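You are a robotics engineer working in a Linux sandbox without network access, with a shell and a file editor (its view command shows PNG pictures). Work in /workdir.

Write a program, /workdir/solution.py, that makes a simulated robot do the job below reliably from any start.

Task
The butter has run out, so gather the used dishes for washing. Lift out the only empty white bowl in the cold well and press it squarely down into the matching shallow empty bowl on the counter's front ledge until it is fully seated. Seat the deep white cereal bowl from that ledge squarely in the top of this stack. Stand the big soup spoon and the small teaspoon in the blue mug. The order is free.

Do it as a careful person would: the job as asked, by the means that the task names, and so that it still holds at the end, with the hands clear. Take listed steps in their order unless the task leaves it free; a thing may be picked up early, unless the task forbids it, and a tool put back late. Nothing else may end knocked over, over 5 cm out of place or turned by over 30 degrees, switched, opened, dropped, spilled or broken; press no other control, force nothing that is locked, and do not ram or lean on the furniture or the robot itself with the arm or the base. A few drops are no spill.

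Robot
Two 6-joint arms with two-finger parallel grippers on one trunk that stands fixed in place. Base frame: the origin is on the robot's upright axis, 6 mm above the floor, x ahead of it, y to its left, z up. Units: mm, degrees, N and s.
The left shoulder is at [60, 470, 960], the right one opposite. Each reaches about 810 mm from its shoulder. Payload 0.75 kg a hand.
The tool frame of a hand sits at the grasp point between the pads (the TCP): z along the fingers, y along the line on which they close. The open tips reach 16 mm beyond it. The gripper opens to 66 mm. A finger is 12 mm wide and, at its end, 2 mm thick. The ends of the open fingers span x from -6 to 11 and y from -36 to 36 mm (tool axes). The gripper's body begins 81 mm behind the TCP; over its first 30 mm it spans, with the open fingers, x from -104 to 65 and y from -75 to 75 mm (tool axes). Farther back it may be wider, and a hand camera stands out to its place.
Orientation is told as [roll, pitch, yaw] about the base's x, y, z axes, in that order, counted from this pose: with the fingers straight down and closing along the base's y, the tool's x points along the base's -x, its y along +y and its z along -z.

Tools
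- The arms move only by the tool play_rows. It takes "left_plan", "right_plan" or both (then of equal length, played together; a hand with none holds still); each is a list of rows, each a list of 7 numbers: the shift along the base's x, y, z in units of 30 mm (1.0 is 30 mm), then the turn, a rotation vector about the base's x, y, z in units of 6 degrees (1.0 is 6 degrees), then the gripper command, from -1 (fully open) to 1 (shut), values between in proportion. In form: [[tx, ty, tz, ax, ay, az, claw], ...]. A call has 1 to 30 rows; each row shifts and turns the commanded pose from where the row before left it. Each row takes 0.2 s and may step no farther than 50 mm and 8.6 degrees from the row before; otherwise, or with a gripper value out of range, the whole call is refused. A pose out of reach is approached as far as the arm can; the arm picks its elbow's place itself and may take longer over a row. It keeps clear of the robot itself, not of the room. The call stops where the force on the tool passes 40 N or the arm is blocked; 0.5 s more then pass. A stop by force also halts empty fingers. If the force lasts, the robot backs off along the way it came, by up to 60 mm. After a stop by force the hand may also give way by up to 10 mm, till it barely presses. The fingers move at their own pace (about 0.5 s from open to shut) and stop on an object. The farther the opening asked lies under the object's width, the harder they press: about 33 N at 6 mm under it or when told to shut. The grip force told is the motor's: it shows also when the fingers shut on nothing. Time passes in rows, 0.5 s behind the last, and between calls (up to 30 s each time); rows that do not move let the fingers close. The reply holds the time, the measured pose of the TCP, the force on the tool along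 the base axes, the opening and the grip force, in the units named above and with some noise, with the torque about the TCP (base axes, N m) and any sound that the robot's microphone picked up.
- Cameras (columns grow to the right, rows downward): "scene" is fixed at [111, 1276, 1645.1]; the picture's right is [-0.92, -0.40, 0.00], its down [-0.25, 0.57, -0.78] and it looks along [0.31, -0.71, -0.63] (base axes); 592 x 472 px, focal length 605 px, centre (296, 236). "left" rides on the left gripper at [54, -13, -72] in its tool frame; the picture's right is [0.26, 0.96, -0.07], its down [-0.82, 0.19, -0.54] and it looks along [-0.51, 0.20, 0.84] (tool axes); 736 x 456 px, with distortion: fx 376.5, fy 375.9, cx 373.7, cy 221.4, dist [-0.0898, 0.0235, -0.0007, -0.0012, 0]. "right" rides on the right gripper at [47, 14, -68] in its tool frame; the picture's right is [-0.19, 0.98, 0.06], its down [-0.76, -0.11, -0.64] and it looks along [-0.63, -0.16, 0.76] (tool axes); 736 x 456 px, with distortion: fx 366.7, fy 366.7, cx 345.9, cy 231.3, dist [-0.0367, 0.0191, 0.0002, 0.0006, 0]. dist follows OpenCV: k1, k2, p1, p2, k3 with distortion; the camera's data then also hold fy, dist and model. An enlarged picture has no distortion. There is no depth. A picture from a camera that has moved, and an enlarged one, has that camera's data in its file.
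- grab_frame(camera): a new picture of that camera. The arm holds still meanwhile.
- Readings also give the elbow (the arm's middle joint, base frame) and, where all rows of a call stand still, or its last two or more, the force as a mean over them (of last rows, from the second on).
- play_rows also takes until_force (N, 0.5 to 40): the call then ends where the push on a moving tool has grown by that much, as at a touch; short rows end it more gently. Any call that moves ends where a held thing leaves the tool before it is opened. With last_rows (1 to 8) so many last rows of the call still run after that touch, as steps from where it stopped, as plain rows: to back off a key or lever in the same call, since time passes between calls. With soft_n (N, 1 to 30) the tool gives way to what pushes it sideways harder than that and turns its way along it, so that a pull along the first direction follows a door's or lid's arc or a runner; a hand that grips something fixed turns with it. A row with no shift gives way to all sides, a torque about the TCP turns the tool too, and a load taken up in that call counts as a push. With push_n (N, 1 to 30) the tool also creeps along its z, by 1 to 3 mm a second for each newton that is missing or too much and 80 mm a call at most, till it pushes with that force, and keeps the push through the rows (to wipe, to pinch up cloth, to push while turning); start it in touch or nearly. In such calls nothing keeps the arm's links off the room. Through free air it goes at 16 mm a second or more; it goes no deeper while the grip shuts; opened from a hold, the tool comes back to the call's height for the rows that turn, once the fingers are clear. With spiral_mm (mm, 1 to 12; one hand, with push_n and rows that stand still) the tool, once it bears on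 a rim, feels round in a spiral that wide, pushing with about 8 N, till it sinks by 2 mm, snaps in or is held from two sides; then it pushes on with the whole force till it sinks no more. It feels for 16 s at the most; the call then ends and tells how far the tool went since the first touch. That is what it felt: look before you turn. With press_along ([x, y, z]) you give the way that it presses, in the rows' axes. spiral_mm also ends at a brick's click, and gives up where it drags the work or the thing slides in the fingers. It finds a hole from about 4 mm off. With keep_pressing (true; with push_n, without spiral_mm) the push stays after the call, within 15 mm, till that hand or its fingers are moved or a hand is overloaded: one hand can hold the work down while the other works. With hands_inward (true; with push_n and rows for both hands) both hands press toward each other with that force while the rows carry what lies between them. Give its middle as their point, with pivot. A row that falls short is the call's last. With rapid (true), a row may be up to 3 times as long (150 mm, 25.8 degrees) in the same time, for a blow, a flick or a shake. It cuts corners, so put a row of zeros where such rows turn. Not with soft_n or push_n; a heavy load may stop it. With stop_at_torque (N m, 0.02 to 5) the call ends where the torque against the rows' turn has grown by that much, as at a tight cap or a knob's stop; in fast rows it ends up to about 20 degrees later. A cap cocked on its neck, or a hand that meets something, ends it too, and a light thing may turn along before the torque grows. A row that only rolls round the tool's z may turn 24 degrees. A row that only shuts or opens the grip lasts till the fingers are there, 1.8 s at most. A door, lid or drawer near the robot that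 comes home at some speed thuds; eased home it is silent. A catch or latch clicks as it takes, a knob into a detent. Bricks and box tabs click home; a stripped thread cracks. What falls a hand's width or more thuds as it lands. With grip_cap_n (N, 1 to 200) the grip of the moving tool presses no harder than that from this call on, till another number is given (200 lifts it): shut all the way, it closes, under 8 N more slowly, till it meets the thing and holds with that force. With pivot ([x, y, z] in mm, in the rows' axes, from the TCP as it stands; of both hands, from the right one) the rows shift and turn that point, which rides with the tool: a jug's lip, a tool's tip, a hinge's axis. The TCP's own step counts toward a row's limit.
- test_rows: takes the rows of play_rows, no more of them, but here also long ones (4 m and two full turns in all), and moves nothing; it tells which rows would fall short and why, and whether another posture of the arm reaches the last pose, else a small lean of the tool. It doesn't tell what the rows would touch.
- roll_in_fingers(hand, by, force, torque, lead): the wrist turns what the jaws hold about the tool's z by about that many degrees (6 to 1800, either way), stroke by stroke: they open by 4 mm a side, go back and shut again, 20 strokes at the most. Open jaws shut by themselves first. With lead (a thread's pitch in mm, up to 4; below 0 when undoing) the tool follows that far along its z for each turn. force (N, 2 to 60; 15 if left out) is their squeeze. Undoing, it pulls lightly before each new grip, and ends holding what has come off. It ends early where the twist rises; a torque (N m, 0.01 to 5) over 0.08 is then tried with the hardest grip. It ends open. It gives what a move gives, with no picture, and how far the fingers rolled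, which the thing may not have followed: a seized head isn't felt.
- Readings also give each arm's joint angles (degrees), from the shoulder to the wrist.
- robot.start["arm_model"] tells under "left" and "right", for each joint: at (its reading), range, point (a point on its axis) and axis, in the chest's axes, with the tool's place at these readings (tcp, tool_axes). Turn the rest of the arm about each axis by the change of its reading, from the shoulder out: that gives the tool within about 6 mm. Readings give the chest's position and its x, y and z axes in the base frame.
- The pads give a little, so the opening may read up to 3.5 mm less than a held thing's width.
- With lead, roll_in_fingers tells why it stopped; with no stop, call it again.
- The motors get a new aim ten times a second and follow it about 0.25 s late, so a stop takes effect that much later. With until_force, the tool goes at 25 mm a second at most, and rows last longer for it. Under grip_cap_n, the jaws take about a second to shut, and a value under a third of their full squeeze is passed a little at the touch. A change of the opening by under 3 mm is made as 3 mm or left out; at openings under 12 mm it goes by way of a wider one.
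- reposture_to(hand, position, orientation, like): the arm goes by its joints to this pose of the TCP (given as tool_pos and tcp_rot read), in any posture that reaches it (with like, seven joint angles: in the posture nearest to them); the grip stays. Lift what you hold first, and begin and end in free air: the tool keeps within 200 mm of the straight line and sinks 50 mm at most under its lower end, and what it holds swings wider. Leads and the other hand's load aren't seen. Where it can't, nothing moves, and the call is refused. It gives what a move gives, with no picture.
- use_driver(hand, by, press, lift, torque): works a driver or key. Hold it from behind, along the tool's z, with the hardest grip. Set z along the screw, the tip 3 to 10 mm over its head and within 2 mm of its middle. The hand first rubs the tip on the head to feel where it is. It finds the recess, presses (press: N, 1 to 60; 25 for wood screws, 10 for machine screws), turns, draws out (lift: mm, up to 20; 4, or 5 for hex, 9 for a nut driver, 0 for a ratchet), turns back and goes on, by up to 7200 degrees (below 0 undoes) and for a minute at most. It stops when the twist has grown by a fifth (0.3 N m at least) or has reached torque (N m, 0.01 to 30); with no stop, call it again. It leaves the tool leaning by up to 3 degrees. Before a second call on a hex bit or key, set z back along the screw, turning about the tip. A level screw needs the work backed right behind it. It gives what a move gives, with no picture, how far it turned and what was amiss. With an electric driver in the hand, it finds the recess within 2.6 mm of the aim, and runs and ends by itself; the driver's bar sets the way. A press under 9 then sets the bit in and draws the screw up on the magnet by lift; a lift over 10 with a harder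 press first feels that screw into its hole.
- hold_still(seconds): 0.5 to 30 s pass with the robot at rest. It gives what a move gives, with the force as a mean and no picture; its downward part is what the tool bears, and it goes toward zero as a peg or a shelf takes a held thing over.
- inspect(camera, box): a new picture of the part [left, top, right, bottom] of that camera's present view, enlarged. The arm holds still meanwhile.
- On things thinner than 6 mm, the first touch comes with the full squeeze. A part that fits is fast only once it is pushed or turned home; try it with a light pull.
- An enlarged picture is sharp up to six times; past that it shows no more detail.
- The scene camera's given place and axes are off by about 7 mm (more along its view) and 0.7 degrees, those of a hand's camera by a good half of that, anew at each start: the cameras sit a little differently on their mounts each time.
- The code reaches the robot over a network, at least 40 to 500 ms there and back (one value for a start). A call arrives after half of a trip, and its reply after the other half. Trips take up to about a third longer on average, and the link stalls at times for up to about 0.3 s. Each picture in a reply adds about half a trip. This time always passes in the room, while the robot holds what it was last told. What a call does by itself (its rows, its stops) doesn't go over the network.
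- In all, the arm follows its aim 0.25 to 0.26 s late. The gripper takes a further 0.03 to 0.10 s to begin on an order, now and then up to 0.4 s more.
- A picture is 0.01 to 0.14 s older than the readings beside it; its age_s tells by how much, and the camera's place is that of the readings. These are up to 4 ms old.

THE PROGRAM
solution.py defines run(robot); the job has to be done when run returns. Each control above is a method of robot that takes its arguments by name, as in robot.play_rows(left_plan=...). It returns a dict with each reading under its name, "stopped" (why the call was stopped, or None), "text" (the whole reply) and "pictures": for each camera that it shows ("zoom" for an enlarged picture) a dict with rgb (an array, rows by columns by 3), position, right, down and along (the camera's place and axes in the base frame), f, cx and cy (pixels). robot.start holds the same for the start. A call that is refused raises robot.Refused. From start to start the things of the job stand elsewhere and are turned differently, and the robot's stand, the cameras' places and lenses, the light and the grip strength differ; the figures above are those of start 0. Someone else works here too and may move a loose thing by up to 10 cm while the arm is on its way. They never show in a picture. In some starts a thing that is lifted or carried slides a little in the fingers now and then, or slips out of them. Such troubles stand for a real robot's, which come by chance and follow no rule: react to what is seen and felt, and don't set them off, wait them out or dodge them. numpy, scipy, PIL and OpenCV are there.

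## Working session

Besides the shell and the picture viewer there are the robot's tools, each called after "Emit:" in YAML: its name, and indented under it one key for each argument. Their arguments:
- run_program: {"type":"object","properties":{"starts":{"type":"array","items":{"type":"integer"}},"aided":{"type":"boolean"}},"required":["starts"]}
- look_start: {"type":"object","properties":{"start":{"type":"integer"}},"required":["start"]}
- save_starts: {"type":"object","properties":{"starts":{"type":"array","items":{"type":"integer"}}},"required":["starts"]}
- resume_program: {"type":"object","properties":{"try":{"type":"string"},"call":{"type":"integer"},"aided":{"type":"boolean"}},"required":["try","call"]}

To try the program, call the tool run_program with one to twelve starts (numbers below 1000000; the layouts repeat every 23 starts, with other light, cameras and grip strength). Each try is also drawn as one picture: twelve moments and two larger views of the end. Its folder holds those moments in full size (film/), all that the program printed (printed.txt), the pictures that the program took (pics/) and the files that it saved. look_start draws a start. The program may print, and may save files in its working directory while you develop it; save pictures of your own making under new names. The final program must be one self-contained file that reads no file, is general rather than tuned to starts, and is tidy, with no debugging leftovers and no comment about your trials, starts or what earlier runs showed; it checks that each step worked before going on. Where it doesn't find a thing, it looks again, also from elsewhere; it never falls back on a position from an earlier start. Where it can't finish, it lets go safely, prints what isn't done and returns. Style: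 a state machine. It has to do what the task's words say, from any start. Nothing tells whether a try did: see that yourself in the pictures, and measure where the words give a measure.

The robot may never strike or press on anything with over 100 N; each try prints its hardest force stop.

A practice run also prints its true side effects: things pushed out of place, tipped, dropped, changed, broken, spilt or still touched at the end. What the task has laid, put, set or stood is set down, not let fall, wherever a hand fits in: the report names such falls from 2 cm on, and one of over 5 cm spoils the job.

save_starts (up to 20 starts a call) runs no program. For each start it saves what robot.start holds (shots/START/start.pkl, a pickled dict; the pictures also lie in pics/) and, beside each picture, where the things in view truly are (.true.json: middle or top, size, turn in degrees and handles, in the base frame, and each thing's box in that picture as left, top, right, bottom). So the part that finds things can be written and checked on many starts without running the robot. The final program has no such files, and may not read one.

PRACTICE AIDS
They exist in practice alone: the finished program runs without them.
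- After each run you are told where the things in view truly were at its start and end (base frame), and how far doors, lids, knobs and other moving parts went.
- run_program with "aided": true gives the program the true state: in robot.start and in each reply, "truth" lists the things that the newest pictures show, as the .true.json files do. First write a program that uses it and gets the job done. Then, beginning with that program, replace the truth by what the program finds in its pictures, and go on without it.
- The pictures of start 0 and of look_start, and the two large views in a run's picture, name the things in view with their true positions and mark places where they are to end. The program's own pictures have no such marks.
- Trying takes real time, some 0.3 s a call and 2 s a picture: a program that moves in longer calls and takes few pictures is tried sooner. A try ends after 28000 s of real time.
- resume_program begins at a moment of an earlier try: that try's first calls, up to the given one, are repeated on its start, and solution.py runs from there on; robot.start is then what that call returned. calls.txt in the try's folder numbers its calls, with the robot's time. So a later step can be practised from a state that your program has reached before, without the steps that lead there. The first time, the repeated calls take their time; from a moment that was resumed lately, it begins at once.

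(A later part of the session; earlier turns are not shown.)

```bash
cd /workdir; ls; ls src; md5sum solution.py solution_067.py; wc -l src/*.py; cat build.sh; cat dev/ed.py
```

```text
__pycache__
build.sh
dev
pics
runs
shots
solution.py
solution_025.py
solution_042.py
solution_049.py
solution_067.py
solution_072.py
src
src_012
src_015
src_016
src_019
src_022
src_024
src_032
src_035
src_042
src_049
src_067
src_072
src_hop
start0
view
a_geometry.py
b_pictures.py
c_vessels.py
d_spoons.py
e_world.py
f_arm.py
g_room.py
h_plans.py
i_job.py
z_dev.py
02c7435590bb0353a821583927682043  solution.py
02c7435590bb0353a821583927682043  solution_067.py
   172 src/a_geometry.py
   145 src/b_pictures.py
   184 src/c_vessels.py
   147 src/d_spoons.py
   215 src/e_world.py
   290 src/f_arm.py
   525 src/g_room.py
   222 src/h_plans.py
   405 src/i_job.py
   152 src/z_dev.py
  2457 total
#!/bin/bash
cd /workdir; if [ "$1" = final ]; then cat src/[a-y]_*.py > solution.py; else cat src/[a-z]_*.py > solution.py; fi; python -m pyflakes solution.py 2>/dev/null || python -m py_compile solution.py; wc -l solution.py

def sub(p,a,b,n=1):
    p='/workdir/src/'+p; s=open(p).read(); assert a in s,(p,a); open(p,'w').write(s.replace(a,b) if n==0 else s.replace(a,b,n))
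def between(p,a,b,new):
    p='/workdir/src/'+p; s=open(p).read(); i=s.index(a); j=s.index(b,i) if b else len(s); open(p,'w').write(s[:i]+new+s[j:])
```

```bash
cd /workdir; cat src/i_job.py
```

```text
# ------------------------------------------------------------------ the job

class Job:
    """The state machine. Each state is a method that returns the next one."""

    MOST_SETBACKS = 12
    MOST_STIRS = 2  # since each one shifts the stack a little
    SEATED = 1.0  # the most that a seated bowl may be felt to stand over its seat
    LEVEL = 2.0  # a tilt that isn't worth correcting
    SQUARE = 3.5  # the most that a seated bowl may tilt

    def __init__(self, robot):
        self.room = room = Room(robot)
        self.troubles = (Setback, robot.Refused)
        self.todo = {room: self.look_round, room.butter: self.feel_base, room.cereal: self.find_bowl,
                     **{spoon: self.find_spoon for spoon in room.spoons}}
        self.setbacks = dict.fromkeys(self.todo, 0)
        self.doubted, self.fallbacks, self.jolted, self.stirs = [], [], False, 0
        self.item = self.arm = self.grasp = self.held = self.place = self.rim_gap = self.home = self.missing_at = None
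        self.on_base = None  # the arm as it stood with its fingers on the floor of the lowest bowl

    def run(self):
        state = self.choose
        while state:
            try:
                state = state()
            except self.troubles as trouble:
                print(f"Setback: {trouble}")
                state, self.missing_at = self.recover, getattr(trouble, "place", None)

    def choose(self):
        """Goes on with the first thing that is left to do and not given up."""
        room = self.room
        for item, state in self.todo.items():
            waits = room in self.todo or (item is room.cereal and room.stack is room.base)
            if self.setbacks[item] < self.MOST_SETBACKS and (item is room or not waits):
                self.item, self.missing_at = item, self.missing_at if item is self.item else None
                return state
        return self.finish

    def done(self):
        del self.todo[self.item]
        return self.choose

    def doubt(self, place):
        """Turns back for a fresh look at the thing in work, unless one has already shown it in this place."""
        if all(norm(place - other) > 8 for other in self.doubted):
            self.doubted.append(place)
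            raise Setback(f"the {self.item.name} is not seen where it was")

    def pick_up(self, points, heights, carry):
        """Shuts the fingers on the thing that these points lie on, lifts it and goes on to `carry`."""
        self.arm.grip(0)
        self.arm.load = self.held.apply(points)
        self.fallbacks = [carry, carry, self.put_back, self.put_down, self.finish]
        self.arm.lift(heights)
        return carry

    def look_round(self):
        self.room.map_out()
        return self.done

    def feel_base(self):
        """Feels for the floor of the empty bowl on the ledge, from which the others' seats are reckoned."""
        room = self.room
        self.arm = arm = room.use(room.nearest_arm(room.butter.rim, room.base.rim))
        room.top_of_stack(arm)
        with self.pressing():
            self.on_base = copy.copy(arm)
        if abs(self.on_base.lowest - room.survey.counter - SHALLOW.floor) > 9:
            raise Setback(f"the {room.base.name}'s floor is not felt")
        self.todo[self.item] = self.find_bowl
        return self.find_bowl

    def find_bowl(self):
        """Looks where a bowl stands, and chooses the arm and the grasp."""
        room, bowl = self.room, self.item
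        if not bowl.known:
            return self.find_fallen_bowl
        self.arm = arm = room.use(room.nearest_arm(bowl.rim, room.stack.rim))
        room.locate(bowl, arm)
        self.grasp = bowl_grasp(arm, bowl)
        if self.grasp.clearance < -5:
            raise Setback(f"the {bowl.name} can't be reached")
        return self.take_bowl

    def find_fallen_bowl(self):
        """Looks where a bowl has got to that has left the hand. It may have hit the stack, which is seated anew."""
        room, bowl = self.room, self.item
        lost = bowl.rim if self.missing_at is None else self.missing_at
        if not room.seek_fallen(bowl, lost):
            if norm(level(lost - room.stack.rim)) > 1.6 * bowl.shape.radius:
                raise Setback(f"the {bowl.name} is not found", lost)
            self.jolted = room.stack is not room.base
            return self.count_in_stack
        if room.stack is not room.base and not room.covers_stack(bowl):
            self.todo = {room.stack: self.square_bowl, **self.todo}
        return self.choose

    def take_bowl(self):
        """Pinches the wall of a bowl, if a last look shows it still in its place."""
        room, arm, bowl, grasp = self.room, self.arm, self.item, self.grasp
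        arm.opening = RIM_GAP
        arm.travel(arm.raised(grasp.pose, 150), 20)
        if not arm.lower(grasp.pose, (110, 75, 45)):
            raise Setback(f"the way down to the {bowl.name} is blocked")
        if not (room.stands_still(bowl, room.zoom(bowl.rim, 130)) or room.stands_still(bowl, room.shoot(arm.side))):
            self.doubt(bowl.rim)
        arm.lower(grasp.pose, (20, 6, 0))
        arm.ease_down(grasp.pose.p[2] + 3)
        if arm.pose.p[2] > grasp.pose.p[2] + 8:
            raise Setback(f"the fingers don't get over the {bowl.name}'s rim")
        self.held = grasp.held.shifted(arm.pose.local(grasp.pose.p) * [1, 0, 1])
        bowl.known, self.home = False, self.home if bowl.fallen else bowl.rim
        return self.pick_up(bowl.shape.skin, (25, 60, 120, 190) if bowl.height < 0 else (25, 50),
                            self.clear_stack if room.covers_stack(bowl) else self.carry_bowl)

    def clear_stack(self):
        """Takes a bowl that has lain across the stack back to its place on the ledge."""
        place = placing_pose(self.room, self.arm, self.held, all_round(self.home), self.room.stack, 45)
        self.grasp = self.grasp._replace(pose=place.times(self.held.inverse()))
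        return self.put_back

    def carry_bowl(self):
        """Brings a bowl over the stack, and looks how it hangs and where the stack is."""
        room, arm, bowl = self.room, self.arm, self.item
        for _ in range(4):
            seat = room.stack.rim + UP * bowl.shape.nesting
            self.place = placing_pose(room, arm, self.held, all_round(seat), room.stack, 80)
            tool = self.place.times(self.held.inverse())
            if not self.wedged:
                arm.travel(arm.raised(tool, 110), 35)
            if self.wedged:
                return self.regrip_bowl
            arm.lower(tool, (80, 62))
            held, seen = room.held_bowl(arm, bowl.shape, self.held)
            if held:
                self.held, arm.load = held, held.apply(bowl.shape.skin)
            if not seen:
                room.find_again(room.stack, arm)
            if norm(level(room.stack.rim - seat)) < 15:
                return self.nest_bowl
        raise Setback(f"the {room.stack.name} doesn't stand still")

    @property
    def wedged(self):
        """Whether a bowl has swung down in the fingers, so that its wall holds them far apart."""
        return self.arm.gap > self.item.shape.bite / 2

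    def regrip_bowl(self):
        """Squeezes a bowl that has swung down. If that doesn't right it, it goes back to be taken anew."""
        arm = self.arm
        arm.grip(0)
        if not self.wedged:
            return self.carry_bowl
        arm.load = arm.pose.local(arm.pose.times(self.held).apply(self.item.shape.skin) - UP * 40)
        return self.put_back

    def nest_bowl(self):
        """Lowers a bowl into the stack, as level as the arm can hold it, and lets go."""
        room, arm, bowl = self.room, self.arm, self.item
        seat = room.stack.rim + UP * bowl.shape.nesting
        hanging = Pose(seat, arm.pose.R @ self.held.R)
        places = (hanging.towards(Pose(seat, self.place.R), share) for share in (1, 0.7, 0.4))
        place = next((p for p in places if handiest(room, arm, self.held, [p], room.stack, 20, 0)[1]), hanging)
        tool = place.times(self.held.inverse()).shifted(UP * max(16 - bowl.shape.nesting, 1))
        above = arm.pose.apply(self.held.p)[2] - seat[2]
        if not arm.lower(tool, [height for height in (45, 30, 18) if height < above] + [10]):
            raise Setback(f"the {bowl.name} doesn't go into the stack")
        arm.lower(tool, (4, 0))
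        arm.let_go(10, 50)
        arm.lift((50,))
        return self.count_in_stack

    def count_in_stack(self):
        self.room.add_to_stack(self.item)
        self.todo[self.item] = self.square_bowl
        return self.square_bowl

    def square_bowl(self):
        """Eases down the high side of a bowl that sits askew."""
        room, bowl = self.room, self.item
        for share in (1, 0.7, 0.7):
            pose = room.top_of_stack(self.arm)
            if pose.tilt < self.LEVEL:
                break
            high = unit(np.cross(np.cross(pose.R[:, 2], UP), pose.R[:, 2])) * (bowl.shape.radius - 2)
            self.push_rim(pose.p, high, share * high[2])
        return self.rock_bowl if self.jolted else self.press_bowl

    def rock_bowl(self):
        """Rocks a bowl that has fallen into the stack, which settles the one that it has hit."""
        self.jolted = False
        for way in heading(np.array([0, 180, 90, 270])):
            self.push_rim(self.item.rim, way * (self.item.shape.radius - 2), 2)
        return self.square_bowl

    def push_rim(self, middle, spoke, by):
        with self.fingers_over(middle + spoke, bearing(spoke) + np.array([0, 180])) as tool:
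            self.arm.ease_down(tool.p[2] - by)

    def press_bowl(self):
        """Presses a bowl down, then checks that it is in its seat and level."""
        room, bowl = self.room, self.item
        with self.pressing():
            short = self.short_of_seat
        if abs(short) > 5.5:
            raise Setback(f"the {bowl.name} is not felt at the depth of its seat")
        if bowl is room.butter and short > self.SEATED:
            print(f"The {bowl.name} binds {short:.1f} mm short of its seat.")
            if self.stirs < self.MOST_STIRS:
                return self.stir_bowl
        if room.top_of_stack(self.arm).tilt > self.SQUARE:
            raise Setback(f"the {bowl.name} sits askew")
        return self.done

    def stir_bowl(self):
        """Works a bowl in that binds on the wall of the matching one, by stirring on the near side of its floor."""
        arm = self.arm
        self.stirs += 1
        with self.pressing(-24 * heading(arm.bearing_to(self.item.rim))):
            for sense in (1, -1, 1, -1):
                arm.stir(8, sense)
                if self.short_of_seat < self.SEATED:
                    break
        return self.square_bowl

    @property
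    def short_of_seat(self):
        """How far the fingertips are over the level that the top bowl's floor has when all are fully seated."""
        return self.arm.lowest - self.on_base.lowest - (self.room.stack.shape.floor - SHALLOW.floor)

    @contextlib.contextmanager
    def pressing(self, aside=ZERO):
        """Has the shut fingers press on the floor of the stack's top bowl."""
        stack = self.room.stack
        with self.fingers_over(stack.rim - UP * stack.shape.depth + aside, range(0, 360, 10)):
            self.arm.press(18, 3)
            yield

    @contextlib.contextmanager
    def fingers_over(self, point, yaws):
        """Holds the shut fingers just over a point of the stack; gives the tool's pose with them on it."""
        room, arm = self.room, self.arm
        tips = Pose(np.array([2.5, 0, TIP]), FINGERS_DOWN)
        lean = arm.within_reach(Pose(point + UP * 110, turn([0, 0, arm.bearing_to(point)]) @ FINGERS_DOWN)).R
        lean = turn(1.3 * swing_between(-UP, lean[:, 2]))
        places = [Pose(point, lean @ turn([0, 0, yaw])) for yaw in yaws]
        tool = placing_pose(room, arm, tips, places, room.stack, 60).times(tips.inverse())
        clear = max(room.stack.rim[2] - point[2], 0) + 45
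        arm.opening = 0
        arm.travel(arm.raised(tool, clear), 20)
        arm.lower(tool, (25, 12))
        yield tool
        arm.lift((30, clear))

    def find_spoon(self):
        """Looks where a spoon lies, and chooses the arm and the grasp. One that was lost may be in the mug."""
        room, spoon, near = self.room, self.item, self.missing_at
        spoon.backdrop = spoon.backdrop or room.mug_picture()
        if near is not None and norm(level(near - room.mug.rim)) < MUG_BORE and room.sight_in_mug(spoon):
            return self.done
        if not spoon.pose and not room.seek_spoon(spoon, near):
            if spoon.lifted and room.sight_in_mug(spoon):
                return self.done
            if not spoon.hunches:
                raise Setback(f"the {spoon.name} is not found")
            spoon.pose = top_rated(spoon.hunches)
        arm = room.nearest_arm(spoon.pose.p)
        with contextlib.suppress(Setback):
            arm = spoon_plan(room, spoon)[0]
        self.arm = room.use(arm)
        room.locate_spoon(spoon, arm)
        taker, self.grasp, self.place = spoon_plan(room, spoon, arm)
        if taker is not arm:
            raise Setback(f"the {spoon.name} lies better for the other arm")
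        return self.take_spoon

    def take_spoon(self):
        """Pinches the handle of a spoon, if a last look shows it still in its place."""
        room, arm, spoon, self.held = self.room, self.arm, self.item, self.grasp.held
        arm.opening = HANDLE_GAP
        arm.travel(arm.raised(self.grasp.pose, 110), 20)
        if not arm.lower(self.grasp.pose, (75, 45)):
            raise Setback(f"the way down to the {spoon.name} is blocked")
        if not room.sight_handle(spoon, room.shoot(arm.side)):
            self.doubt(spoon.pose.p)
        arm.lower(spoon.pose.times(self.held.inverse()), (25, 12, 6))
        arm.press(3, 1.6)
        spoon.pose, spoon.lifted = None, True
        return self.pick_up(spoon.shape.outline[::3], (20, 45), self.shift_spoon if self.place else self.view_spoon)

    def shift_spoon(self):
        """Lays a spoon where an arm can pinch it the right way for the mug."""
        arm, tool = self.arm, self.place.times(self.held.inverse())
        arm.travel(arm.raised(tool, 45), 20)
        arm.set_down(tool)
        self.item.pose, self.missing_at = self.place, None
        self.setbacks[self.item] += 0.5
        return self.choose

    def view_spoon(self):
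        """Turns a spoon head down over the ledge, and looks how it hangs in the fingers."""
        room, arm, shape, held = self.room, self.arm, self.item.shape, self.grasp.held
        inside = over_ledge(room, arm, arm.pose)
        if norm(inside.p - arm.pose.p) > 20:
            arm.travel(inside, 20)
        poses = showing_poses(room, arm, pose_in_mug(room, arm, shape, held)[0].times(held.inverse()))
        pictures, tools = [], []
        for pose in poses:
            arm.travel(pose, 20)
            pictures.append(room.zoom((poses[0].p + poses[1].p) / 2 - UP * 25, 150))
            tools.append(arm.pose)
        self.held = hanging_spoon(pictures, tools, shape, held) or held
        arm.load = self.held.apply(shape.outline[::3])
        return self.carry_spoon

    def carry_spoon(self):
        """Brings a spoon over the mug, and looks where the mug is."""
        room, arm, spoon, mug = self.room, self.arm, self.item, self.room.mug
        for _ in range(4):
            rim = mug.rim
            self.place, self.rim_gap = pose_in_mug(room, arm, spoon.shape, self.held)
            tool = self.place.times(self.held.inverse())
            if clear_of_rim(tool, mug).p[2] > tool.p[2] + 20:
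                raise Setback(f"the {spoon.name} is held too near its head to reach the mug's floor")
            arm.travel(arm.raised(tool, OVER_MUG + 60), 20)
            arm.lower(tool, (OVER_MUG + 25, OVER_MUG + 5))
            if not room.observe(room.zoom(rim + UP * 30, 170), [mug]):
                room.find_again(mug, arm)
            self.place = self.place.shifted(mug.rim - rim)
            if norm(mug.rim - rim) < 10:
                return self.stand_spoon
        raise Setback("the mug doesn't stand still")

    def stand_spoon(self):
        """Lowers a spoon into the mug, working it past one that is already there."""
        room, arm, spoon = self.room, self.arm, self.item
        if not arm.lower(self.place.times(self.held.inverse()), (MUG_DEPTH + 8, 78, 60)):
            raise Setback(f"the {spoon.name} doesn't go into the mug")
        rim = room.mug.rim
        room.observe(room.zoom(rim, 170), [room.mug])
        if norm(room.mug.rim - rim) > 15:
            raise Setback("the mug has been moved")
        free, ahead = room.free_side_of_mug(), unit(level(self.place.R[:, 2]))
        onward = ahead if free @ ahead > -0.3 else -0.7 * ahead
        for step, near_enough in ((0, 12), (7, 16), (14, 25), (-14, 25), (14, 42)):
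            self.place = standing_poses(spoon.shape, room.mug, 8 * free + step * onward, self.rim_gap, [-ahead])[0]
            tool = clear_of_rim(self.place.times(self.held.inverse()), room.mug)
            arm.lower(tool, (40, 24, 11, 4, 0))
            if arm.pose.p[2] - tool.p[2] < near_enough:
                break
        else:
            raise Setback(f"the {spoon.name} doesn't get down to the mug's floor")
        arm.let_go(16, 60, 20)
        arm.lift((50,))
        spoon.pose, spoon.in_mug, self.todo[spoon] = self.place, True, self.check_spoon
        return self.check_spoon

    def check_spoon(self):
        """Makes sure that a spoon stands in the mug: it is seen there, or else nowhere on the ledge."""
        room, spoon = self.room, self.item
        if room.sight_in_mug(spoon):
            return self.done
        room.locate(room.mug, room.use(self.arm))
        if room.seek_spoon(spoon, room.mug.rim):
            self.todo[spoon] = self.find_spoon
            raise Setback(f"the {spoon.name} has missed the mug")
        print(f"The {spoon.name} is not clearly seen in the mug, but lies nowhere else.")
        return self.done

    def recover(self):
        """Gets the hand clear. If it still holds something, it tries twice more and then puts it back."""
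        self.setbacks[self.item] += 1
        arm = self.arm
        if arm and len(arm.load):
            self.missing_at = arm.pose.apply(self.held.p)
        with contextlib.suppress(*self.troubles):
            while arm and arm.lowest < self.room.survey.counter + 105 and arm.lift((50,)) > 10:
                pass
        return self.fallbacks.pop(0) if arm and len(arm.load) else self.choose

    def put_back(self):
        arm, tool = self.arm, self.grasp.pose
        arm.travel(arm.raised(tool, 45 if tool.p[2] > self.room.survey.counter else 190), 20)
        arm.set_down(tool)
        self.missing_at = tool.p
        return self.recover

    def put_down(self):
        arm = self.arm
        arm.set_down(arm.pose.shifted(UP * (self.room.survey.counter - arm.lowest)))
        return self.recover

    def finish(self):
        for arm in self.room.arms.values():
            with contextlib.suppress(*self.troubles):
                self.room.park(arm)
        left = [item.name for item in self.todo if item is not self.room]
        print("Not done: " + ", ".join(left) if left else "All done.")


def run(robot):
    """Does the job, and prints whether all of it is done."""
    Job(robot).run()
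```

```bash
cd /workdir; cat src/g_room.py
```

```text
# ------------------------------------------------------------------ looking round

def well_edge(pictures, middle, inward):
    """The well's near edge, where the dark ledge ends: a point on it and the way across."""
    angle, distance = bearing(inward), 130.0
    shades = [np.log(blur(picture.rgb.mean(2), 1.0) + 10) for picture in pictures]
    for angles, distances, step in ((np.arange(-45, 46, 1.5), np.arange(-70, 100, 3.0), 5.0),
                                    (np.arange(-2, 2.1, 0.25), np.arange(-6, 6.1, 0.5), 1.2)):
        ways = heading(angle + angles)[:, None, None]
        feet = middle - ways * (distance + distances)[:, None, None]
        lines = feet + np.cross(UP, ways) * np.arange(-250, 251, 10.0)[:, None]
        score, count = 0, 1
        for picture, shade in zip(pictures, shades):
            before, beyond = lines - ways * step, lines + ways * step
            seen = picture.sees(before) & picture.sees(beyond) & (((feet - picture.pose.p) * ways).sum(-1) > 0)
            rise = np.clip(picture.sample(shade, beyond) - picture.sample(shade, before), -1.5, 1.5)
            score, count = score + (rise * seen).sum(2), count + seen.sum(2)
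        best = np.unravel_index(score.argmax(), score.shape)
        if score[best] < 0.3 * count[best] + 5:
            raise Setback("the well's edge is not seen")
        angle, distance = angle + angles[best[0]], distance + distances[best[1]]
    return middle - heading(angle) * distance, heading(angle)


def mug_handle(pictures, mug):
    """The way the mug's handle points: where it is blue beside the mug in all pictures."""
    bend = np.radians(np.arange(-60, 61, 20))[:, None, None]
    points = mug.rim + AROUND * (MUG.radius + 4 + 27 * np.cos(bend)) + UP * (29 * np.sin(bend) - 42)
    blue, count = 0, 3
    for picture in pictures:
        seen = picture.without([mug.hull]).sees(points)
        blue += (np.clip(blueness(picture.sample(blur(picture.rgb, 1.0), points)), -0.05, 0.15) * seen).sum(0)
        count += seen.sum(0)
    return AROUND[gaussian_filter1d(blue / count, 2, mode="wrap").argmax()]


class Room:
    """Takes the pictures and keeps track of where things are."""

    def __init__(self, robot):
        self.robot = robot
        self.survey = Survey({side: Kinematics(robot.start, side) for side in SIDES})
        self.arms = {side: Arm(robot, side, self.survey, self.obstacles) for side in SIDES}
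        self.scene = Picture(robot.start["pictures"]["scene"], "scene")
        self.base = Dish(self.survey, "shallow bowl", SHALLOW)
        self.cereal = Dish(self.survey, "cereal bowl", DEEP)
        self.butter = Dish(self.survey, "butter bowl", SHALLOW, WELL_GUESS)
        self.mug = Dish(self.survey, "blue mug", MUG)
        self.dishes = [self.base, self.cereal, self.butter, self.mug]
        self.spoons = [Spoon(TEASPOON), Spoon(SOUP_SPOON)]
        self.stack = self.base
        self.counter, self.handle, self.others, self.calibrated = None, None, {}, []
        self.mistaken = []  # where the scene camera has seemed to show a bowl that isn't there

    @property
    def known(self):
        return [dish for dish in self.dishes if dish.known]

    @property
    def on_ledge(self):
        return [dish for dish in self.known if dish.height > 0]

    def on_counter(self, point):
        return level(point) + UP * self.survey.counter

    def things(self, but=None):
        """The shapes of the loose things, by name."""
        things = {dish.name: Drum(dish.rim, dish.shape.radius) for dish in self.known}
        things.update({spoon.name: spoon.rod for spoon in self.spoons if spoon.pose and spoon is not but})
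        if self.mug.known and self.handle is not None:
            for down in (22, 45, 66):
                root = self.mug.rim - UP * down + self.handle * (MUG.radius + 12)
                things["handle", down] = Rod(root, root + self.handle * 13, 15)
        return {**things, **self.others}

    def obstacles(self, side=None):
        """The things and the counter and, for the arm on one side, the other arm."""
        obstacles = {**self.things(), "counter": self.counter or Drum(self.on_counter(UP), 5000)}
        for other in self.arms.values():
            if side and other.side != side:
                _, elbow, wrist = other.kinematics.chain(other.told_joints)
                obstacles.update(arm=Rod(elbow, wrist, 50), hand=Rod(wrist, other.told.apply([0, 0, -80]), 120))
        return obstacles

    def shoot(self, camera, box=None):
        """A new picture, in which what the robot itself hides counts as not seen."""
        if box:
            data = self.robot.inspect(camera=camera, box=box)["pictures"]["zoom"]
        else:
            data = self.robot.grab_frame(camera=camera)["pictures"][camera]
        arm = self.arms.get(camera)
        picture = Picture(data, camera, arm.told, arm.told_joints, arm.gap) if arm else Picture(data, camera)
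        picture.pose = self.survey.camera_pose(picture)
        if camera == "scene":
            for arm in self.arms.values():
                arm.cover(picture, 5)
        return picture

    def zoom(self, point, half):
        """An enlarged picture of the scene camera's, `half` to each side of a point."""
        self.scene.pose = self.survey.camera_pose(self.scene)
        reach = np.minimum(half / self.scene.pixel_size(point) / self.scene.size[1], 0.49) * self.scene.size
        middle = np.clip(self.scene.project(point), reach, self.scene.size - reach)
        return self.shoot("scene", [int(v) for v in (*(middle - reach), *(middle + reach))])

    def clear_zoom(self, point, half):
        """The same with no arm and no arm's shadow near."""
        self.park(*self.arms.values())
        return self.zoom(point, half)

    def look(self, arm, target, distance, *angles):
        if not len(arm.load):
            arm.opening = FULL_GAP
        arm.travel(arm.view_of(target, distance, *angles))
        return self.shoot(arm.side)

    def park(self, *arms):
        for arm in arms:
            rest = Pose(arm.kinematics.shoulder + [240, 0, 200], FINGERS_DOWN)
            if norm(arm.pose.p - rest.p) > 25:
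                arm.travel(rest, 50)

    def use(self, arm):
        """Makes an arm ready for work, with the other one out of its way."""
        self.park(*(other for other in self.arms.values() if other is not arm))
        if self.calibrated and arm not in self.calibrated:
            self.calibrate(arm)
        return arm

    def nearest_arm(self, *points):
        return min(self.arms.values(),
                   key=lambda arm: max(map(arm.distance_to, points)) - 150 * (arm in self.calibrated))

    def sweep(self, targets):
        """Yields a hand's picture of each of these places that can be viewed, and the place."""
        for target in targets:
            arm = self.nearest_arm(target)
            if arm.distance_to(target) < 850:
                yield self.look(self.use(arm), target, 330), target

    def is_free(self, rim, dish):
        """Whether no other dish is known to be where this one would have its rim."""
        share = 0.25 if dish.fallen else 0.8
        return all(norm(level(rim - other.rim)) > share * (dish.shape.radius + other.shape.radius)
                   or abs(rim[2] - other.rim[2]) > 90 for other in self.known if other is not dish)

    def ledge_bowls_in(self, picture, centre, half):
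        """Fits of bowls on the ledge, the likeliest first: a plate farther off looks like a bowl higher up."""
        def rating(score, fit):
            return score - sum(abs(fit.pose.p[2] - dish.rim[2]) for dish in self.on_ledge[:1]) / 300

        found = sorted(bowls_in(picture, [SHALLOW, DEEP], centre, half), key=lambda entry: -rating(*entry))
        return [fit for score, fit in found
                if score > 0.42 and all(self.scene.apart(fit.pose.p, place) > 40 for place in self.mistaken)]

    def spot_dishes(self, picture, centre, half, dishes):
        """Searches a picture for those of the dishes whose places aren't known."""
        for dish in dishes:
            if dish.known:
                continue
            if self.stack.known and picture.camera == "scene":
                centre, half = self.stack.rim, 520
            at = self.on_counter(centre) + UP * dish.height
            if dish is self.mug:
                fits = filter(None, [mug_in(picture, at, half)])
            elif dish.height < 0:
                fits = [fit for score, fit in bowls_in(picture, [SHALLOW], at, half)
                        if score > 0.25 and is_empty(picture, SHALLOW, fit.pose)
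                        and self.is_free(picture.onto(fit.pose.p, at[2] + 145), dish)]
            else:
                fits = self.ledge_bowls_in(picture, at, half)
            for fit in fits:
                strayed = self.counter and norm(fit.pose.p - dish.rim) > 300
                if not dish.known and not strayed and self.is_free(fit.pose.p, dish):
                    dish.put(fit.pose, dish.height, 2 if dish is self.mug else 15)
                    dish.note(picture, fit)
        self.survey.solve()
        return all(dish.known for dish in dishes)

    def seek_dishes(self, dishes):
        """Searches for dishes with the scene camera, and then with the hands' from place to place."""
        ahead = np.array([500.0, 0, 0])
        if self.spot_dishes(self.shoot("scene"), ahead, 1000, dishes):
            return
        places = [self.on_counter(arm.kinematics.shoulder + heading(way) * far)
                  for arm in self.arms.values() for way in (-40, 0, 40) for far in (400, 600)]
        near = self.known[0].rim if self.known else ahead
        for picture, place in self.sweep(sorted(places, key=lambda place: norm(place - near))):
            if self.spot_dishes(picture, place, 350, dishes):
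                return
        raise Setback("not found: " + ", ".join(dish.name for dish in dishes if not dish.known))

    def unhidden(self, dish, picture):
        """The picture without the parts in which the ledge or a nearer dish hides this one."""
        eye = picture.pose.p
        hulls = [other.hull for other in self.on_ledge if norm(other.rim - eye) < norm(dish.rim - eye)]
        return picture.without(hulls + (self.counter.tiles if self.counter and dish.height < 0 else []))

    def sight(self, dish, picture, reach, rise, least):
        """How a picture shows a dish that is within `reach` of its known place, or None."""
        picture, swing = self.unhidden(dish, picture), turn_vector(dish.pose.R)
        if picture.sees(dish.pose.apply(AROUND * dish.shape.radius)).mean() < least - reach / 300:
            return None
        rise, tilt = (30, 5) if dish.fallen else (rise, 2)
        for score, pose in ring_candidates(picture, dish.shape, dish.rim, reach, rise, 3, swing):
            fit = fit_vessel(picture, dish.shape, pose, shift=(60, 60, rise), tilt=tilt)
            if not (fit and fit.seen > least and self.is_free(fit.pose.p, dish)
                    and abs(fit.pose.p[2] - dish.rim[2]) < 2 * rise + 10):
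                continue
            if dish is self.mug and norm(pose.p - dish.rim) > 45 and wall_blueness(picture, pose.p) < 0.03:
                continue
            clarity = fit.support + score / fit.seen
            if dish.height > 0 and clarity > (0.95 if picture.apart(fit.pose.p, dish.rim) < 6 else 1.12):
                return fit
            if dish.height < 0 and clarity > 0.85 and is_empty(picture, dish.shape, fit.pose):
                return fit
        return None

    def observe(self, picture, dishes, reach=115.0, rise=10.0, least=0.4):
        """Learns from a picture where these dishes stand. Returns those that it shows."""
        fits = {dish: self.sight(dish, picture, reach, rise, least) for dish in dishes}
        notes = {dish: dish.note(picture, fit) for dish, fit in fits.items() if fit}
        self.survey.solve()
        for dish, sighting in notes.items():
            dish.known = True
            if picture.apart(dish.rim, dish.rim - self.survey.difference(sighting)[:3]) > 5:
                self.survey.sightings = [s for s in self.survey.sightings if s is not sighting]
                dish.put(sighting.fit.pose, dish.height, 2)
                dish.note(picture, sighting.fit)
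                self.survey.solve()
                if dish is self.mug and self.handle is not None:
                    self.handle = mug_handle([picture], dish)
        picture.pose = self.survey.camera_pose(picture)
        return list(notes)

    def locate(self, dish, arm):
        """Finds a dish afresh: about where it was, else wherever it is."""
        for view in ((300, 0, 10, 0), (330, 60, 10, 15), (300, -60, 20, -10)):
            if dish in self.observe(self.look(arm, dish.rim, *view), self.known):
                return
            if not self.observe(self.zoom(dish.rim, 220), [dish], 160):
                break
        self.park(arm)
        if not self.observe(self.zoom(dish.rim, 220), [dish], 160):
            dish.known = False
            self.seek_dishes([dish])
            self.observe(self.look(arm, dish.rim, 300), self.known)

    def find_again(self, dish, arm):
        """Finds a dish that a laden arm hides, and brings the arm back if the dish is where it was."""
        pose, rim = arm.pose, dish.rim
        arm.travel(arm.aside(self.sight_line(rim)), 20)
        if not self.observe(self.zoom(rim, 220), [dish], 160):
            raise Setback(f"the {dish.name} is not seen")
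        if norm(dish.rim - rim) < 15:
            arm.travel(pose, 20)

    def can_lie(self, points):
        """Whether a thing with these points neither floats nor is sunk in the counter."""
        lowest = points[:, 2].min() - self.survey.counter
        return WELL_GUESS - 25 < lowest < 50 and self.counter.distance(points).min() > -20

    def seek_fallen(self, bowl, lost):
        """Searches between a bowl's old place and where it was lost. Returns whether it lies to be picked up.

        That is so if it is outside the stack, or jammed aslant on top of two bowls.
        """
        lost, before, on_top = self.on_counter(lost), bowl.pose, []
        middle = (lost + self.on_counter(bowl.rim)) / 2
        places = [bowl.rim + UP * 15, lost + UP * 75, middle - UP * 70, self.stack.rim + UP * 15]
        views = itertools.chain(((self.clear_zoom(place, 240), place) for place in places), self.sweep(places))
        for picture, place in views:
            self.observe(picture, self.on_ledge, 45)
            outside = []
            for fit in fallen_bowls_in(picture, bowl.shape, place, 160):
                if not self.can_lie(fit.pose.apply(bowl.shape.skin)):
                    continue
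                if picture.apart(fit.pose.p, self.stack.rim + UP * bowl.shape.nesting) < 35:
                    on_top.append((fit.support, (picture, fit)))
                elif all(picture.apart(fit.pose.p, dish.rim) > 35 for dish in self.known):
                    outside.append((fit.support, (picture, fit)))
            if outside:
                if self.pin_down(bowl, *top_rated(outside)):
                    return True
                bowl.put(before, before.p[2] - self.survey.counter, 20)
                bowl.known = False
        picture, fit = top_rated(on_top) or (None, None)
        if not fit or fit.pose.tilt < 13 or self.stack is self.base:
            return False
        self.pin_down(bowl, picture, fit)
        return True

    def pin_down(self, bowl, first, fit):
        """Looks at a fallen bowl from two more sides, since one picture may leave open which way it leans.

        Returns whether more than one of the pictures shows it.
        """
        bowl.fallen, rim = True, fit.pose.p
        bowl.put(fit.pose, rim[2] - self.survey.counter, 20)
        arm = self.use(self.nearest_arm(rim))
        more = [self.look(arm, rim, 300, 0, 10, leftward) for leftward in (-18, 18)]
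        pictures, rated = [first, *more], []
        for picture, fit in [(first, fit), *((p, f) for p in more for f in fallen_bowls_in(p, bowl.shape, rim, 50))]:
            refits = [fit_vessel(other, bowl.shape, fit.pose, 9, (8, 8, 8), 1) for other in pictures]
            rated.append((sum(refit.support for refit in refits if refit), (picture, fit)))
        picture, fit = top_rated(rated)
        bowl.put(fit.pose, fit.pose.p[2] - self.survey.counter, 20)
        bowl.note(picture, fit)
        return any([self.observe(other, [bowl], 30) for other in pictures if other is not picture])

    def covers_stack(self, bowl):
        return self.stack is not self.base and norm(level(bowl.rim - self.stack.rim)) < 1.4 * bowl.shape.radius

    def sight_line(self, point):
        return Rod(point, self.scene.pose.p, 0)

    def scene_view(self, arm):
        """What the scene camera can see past the dishes and the arm other than this one."""
        view = self.scene.without([dish.hull + UP * 10 for dish in self.on_ledge])
        for other in self.arms.values():
            if other is not arm:
                other.cover(view, 15)
        return view

    def stands_still(self, dish, picture):
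        """Whether a picture shows enough of a dish's outline just where it is known to be."""
        fit = fit_vessel(self.unhidden(dish, picture), dish.shape, dish.pose, 7, (3, 3, 2), 0.5)
        return bool(fit) and fit.support > 0.6 and norm(fit.pose.p - dish.rim) < 8

    def calibrate(self, arm):
        """Looks at the ledge from several sides, which shows the errors of the arm's readings."""
        dishes = sorted(self.on_ledge, key=lambda dish: abs(arm.distance_to(dish.rim) - 450))
        dishes = dishes[:1] + [dish for dish in dishes[1:] if arm.distance_to(dish.rim) < 750]
        pictures, sightings = [], 0
        for k, view in enumerate(((330, 0, 15, 0), (300, 65, 0, 20), (270, 110, 30, 0),
                                  (280, -10, -5, -22), (270, -75, 25, -10), (250, 0, 35, 15))):
            with contextlib.suppress(Setback):
                pictures.append(self.look(arm, dishes[k % len(dishes)].rim, *view))
                sightings += len(self.observe(pictures[-1], self.on_ledge, 115, 30 if sightings < 4 else 10))
        if sightings < 3:
            raise Setback(f"the {arm.side} camera doesn't see the dishes")
        for picture in pictures:
            picture.pose = self.survey.camera_pose(picture)
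        self.calibrated.append(arm)
        return pictures

    def tell_bowls_apart(self):
        """Of the two bowls on the ledge, the one with the higher rim is the cereal bowl."""
        if self.base.height > self.cereal.height:
            bowls, poses = (self.base, self.cereal), (self.cereal.pose, self.base.pose)
            for bowl, pose in zip(bowls, poses):
                bowl.forget()
                bowl.put(pose, bowl.shape.height, 15)
            for bowl in bowls:
                self.observe(self.zoom(bowl.rim, 120), [bowl], 40, 25)
            return True
        return False

    def make_sure_of(self, bowl, arm):
        """Gives up a bowl's place if the scene camera alone shows it there."""
        cameras = {sighting.camera for sighting in self.survey.sightings if sighting.place == bowl.place}
        if arm.side not in cameras and not self.observe(self.look(arm, bowl.rim, 300), [bowl], 115, 30):
            self.mistaken.append(bowl.rim)
            bowl.forget()
            self.park(arm)
            raise Setback(f"the {bowl.name} is not where it seemed to be")

    def map_out(self):
        """Finds the dishes, the well's edge and the mug's handle."""
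        self.seek_dishes(self.dishes)
        for dish in self.dishes:
            self.observe(self.zoom(dish.rim, dish.shape.radius + 45), [dish], 60, 25)
        self.tell_bowls_apart()
        well, arm = self.zoom(self.butter.rim, 240), self.use(self.nearest_arm(self.butter.rim))
        pictures = self.calibrate(arm)
        for bowl in (self.base, self.cereal):
            self.make_sure_of(bowl, arm)
        if self.tell_bowls_apart():
            for picture in pictures:
                self.observe(picture, [self.base, self.cereal])
        for dish in self.on_ledge:
            dish.expect(dish.pose, dish.shape.height, 0.7)
        self.butter.expect(self.butter.pose, WELL_GUESS + SHALLOW.height, 2.5)
        self.survey.solve()
        for picture in (well, *pictures):
            picture.pose = self.survey.camera_pose(picture)
        self.counter = Counter(*well_edge([p.without([dish.hull for dish in self.on_ledge]) for p in pictures],
                                          self.on_counter(self.butter.rim),
                                          self.butter.rim - (self.base.rim + self.cereal.rim) / 2))
        self.handle = mug_handle(pictures, self.mug)
        self.spot_food(well)

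    def spot_food(self, picture):
        """Notes the heaped bowls round the butter bowl, and the trays at its foot."""
        rim = self.butter.rim
        self.others["food"] = Drum(rim - UP * 10, 1000)
        picture = self.unhidden(self.butter, picture).without([self.butter.hull])
        heaps = [(score, other.p) for score, other in ring_candidates(picture, SHALLOW, rim, 230, 2, 4)
                 if 1.9 < norm(other.p - rim) / SHALLOW.radius < 3.2 and self.counter.beyond_edge(other.p) > 50
                 and not is_empty(picture, SHALLOW, other)]
        for k, (score, other) in enumerate(heaps):
            if score > max(0.2, 0.8 * heaps[0][0]):
                self.others["heaped bowl", k] = Drum(other + UP * 35, SHALLOW.radius)

    def held_bowl(self, arm, shape, held):
        """How the scene camera shows a bowl to sit in a hand, or None; it also finds the stack again."""
        guess = arm.pose.times(held)
        picture = self.zoom((guess.p + self.stack.rim) / 2, 170)
        slides = np.outer([0, 10, 20], arm.pose.R[:, 2])
        fit = fit_tilted(picture, shape, guess, arm.pose.p, (4, 4, 3), 0.7, slides)
        hull = (fit.pose if fit else guess).apply(shape.skin * 1.05)
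        seen = self.observe(picture.without([hull]), [self.stack], least=0.25)
        return (arm.pose.inverse().times(fit.pose) if fit else None), bool(seen)

    def add_to_stack(self, bowl):
        bowl.shape, bowl.fallen = bowl.shape.nested_in(self.stack.shape), False
        bowl.put(self.stack.pose, bowl.shape.height, 2)
        self.stack.known, self.stack = False, bowl

    def top_of_stack(self, arm):
        """The pose of the stack's top bowl, from the far half of its rim, where no other rim is beside it."""
        bowl = self.stack
        self.park(arm)
        for view in (None, (300, 0, 40, 0), (300, 40, 25, 25)):
            picture = self.look(arm, bowl.rim, *view) if view else self.zoom(bowl.rim, 130)
            self.observe(picture, [bowl])
            near = bowl.shape.skin[bowl.shape.skin @ unit(level(picture.pose.p - bowl.rim)) > 10]
            fit = fit_tilted(picture.without([bowl.rim + 1.15 * near]), bowl.shape, bowl.pose, bowl.rim + UP * 25,
                             (10, 10, 3), 0.78)
            if fit and fit.seen > 0.4:
                return fit.pose
        self.locate(bowl, arm)
        raise Setback(f"it can't be seen how the {bowl.name} sits")

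    def spot_spoon(self, picture, centre, half, wanted, least=0.42):
        """Whether a picture shows a spoon lying on the counter; notes the other one if it shows that.

        If what lies there has the shape of the one in the mug, the two were mistaken for each other.
        """
        other = next(spoon for spoon in self.spoons if spoon is not wanted)
        placed = [spoon for spoon in self.spoons if spoon.in_mug or (spoon is other and spoon.pose)]
        picture = picture.without([thing.hull for thing in self.on_ledge + placed])
        fits = [(shape, fit) for shape in (wanted.shape, other.shape)
                for fit in spoons_in(picture, shape, self.on_counter(centre), half, self.counter.bears)]
        found = []
        for shape, fit in sorted(fits, key=lambda entry: -entry[1].quality - entry[0].length / 800):
            spoon = wanted if shape is wanted.shape or other.in_mug else other
            quality = fit.quality - 0.05 * sum(norm(fit.pose.p - place) < 15 for place in spoon.missed_at)
            if quality > 0.24 and spoon not in found and all(each.rod.distance(fit.pose.p) > 5 for each in found):
                spoon.hunches.append((quality, fit.pose))
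                if quality > least:
                    if shape is not spoon.shape:
                        wanted.shape, other.shape = other.shape, wanted.shape
                    spoon.pose, spoon.in_mug = fit.pose, False
                    found.append(spoon)
        return wanted in found

    def seek_spoon(self, wanted, near=None):
        """Searches for a spoon round a place and then all along the ledge; notes the other one on the way."""
        counter = self.counter
        middle = self.on_counter(self.mug.rim - counter.inward * counter.beyond_edge(self.mug.rim))
        away = counter.along * np.sign((self.mug.rim - self.stack.rim) @ counter.along)
        axes = np.array([away, -counter.inward * counter.LEDGE_DEPTH])
        first = [] if near is None else self.on_counter(near) + [(0, 0), (-90, 0.15), (90, -0.15)] @ axes
        zooms = ((self.zoom(place, 190), place) for place in middle + [(-20, 0.6), (220, 0.5)] @ axes)
        places = middle + [(280, 0.7), (60, 0.75), (-150, 0.75), (190, 0.3), (0, 0.2), (420, 0.4), (200, -0.2),
                           (-320, 0.7), (-250, 0.2), (-520, 0.5)] @ axes
        wanted.hunches = []
        for picture, place in itertools.chain(self.sweep(first), zooms, self.sweep(places)):
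            self.observe(picture, self.on_ledge)
            if self.spot_spoon(picture, place, 180, wanted):
                return True
        return False

    def locate_spoon(self, spoon, arm):
        """Finds a spoon afresh from close by, first with its length across the picture."""
        place = spoon.pose.p
        across = (bearing(spoon.pose.R[:, 0]) - arm.bearing_to(place)) % 180 - 90
        for view in ((280, 0.7 * across), (310, 0, 25)):
            picture = self.look(arm, place, *view)
            self.observe(picture, self.on_ledge)
            if self.spot_spoon(picture, place, 35, spoon, 0.35) or self.spot_spoon(picture, place, 130, spoon):
                return
        spoon.missed_at.append(place)
        spoon.pose = None
        raise Setback(f"the {spoon.name} is not where it was", place)

    def free_side_of_mug(self):
        """The way from the mug's middle that leads away from a spoon standing in it."""
        return sum((unit(level(spoon.pose.R[:, 2])) for spoon in self.spoons if spoon.in_mug), ZERO)

    def mug_picture(self):
        return self.clear_zoom(self.mug.rim + UP * 10, 140)

    def sight_in_mug(self, wanted):
        """Whether a spoon's handle is seen to stick out of the mug; notes which way it leans.

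        If it hasn't been stood there, the handle of one that has must be seen beside it.
        """
        picture, seen = self.mug_picture(), {}
        if not self.observe(picture, [self.mug]):
            return False
        ways = AROUND[AROUND @ wanted.pose.R[:, 2] < 0.5] if wanted.in_mug else AROUND
        for spoon in [wanted, *(other for other in self.spoons if other.in_mug and not wanted.in_mug)]:
            poses = [standing_poses(spoon.shape, self.mug, -slid * way, gap, [way])[0]
                     for way in ways for slid in range(-10, 31, 5) for gap in (-8, -2)]
            seen[spoon] = risen_handle(picture, spoon.backdrop, spoon.shape, poses)
            if not seen[spoon]:
                return False
            picture.hide_balls(np.array([[*seen[spoon].apply(spoon.shape.handle_point(k)), 8] for k in range(90)]))
        for spoon, pose in seen.items():
            spoon.pose, spoon.in_mug = pose, True
        return True

    def sight_handle(self, spoon, picture):
        """Corrects a spoon's place sideways from a close picture. Returns whether its handle is there."""
        fit = max((fit_spoon(picture, spoon.shape, spoon.pose.shifted(spoon.pose.R[:, 1] * aside))
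                   for aside in (-10, -5, 0, 5, 10)), key=lambda fit: fit.handle)
        if fit.handle < 0.3:
            return False
        point = spoon.shape.handle_point(HANDLE_SHARE * spoon.shape.length)
        spoon.pose = spoon.pose.shifted(spoon.pose.R[:, 1] * spoon.pose.local(fit.pose.apply(point))[1])
        return True
```

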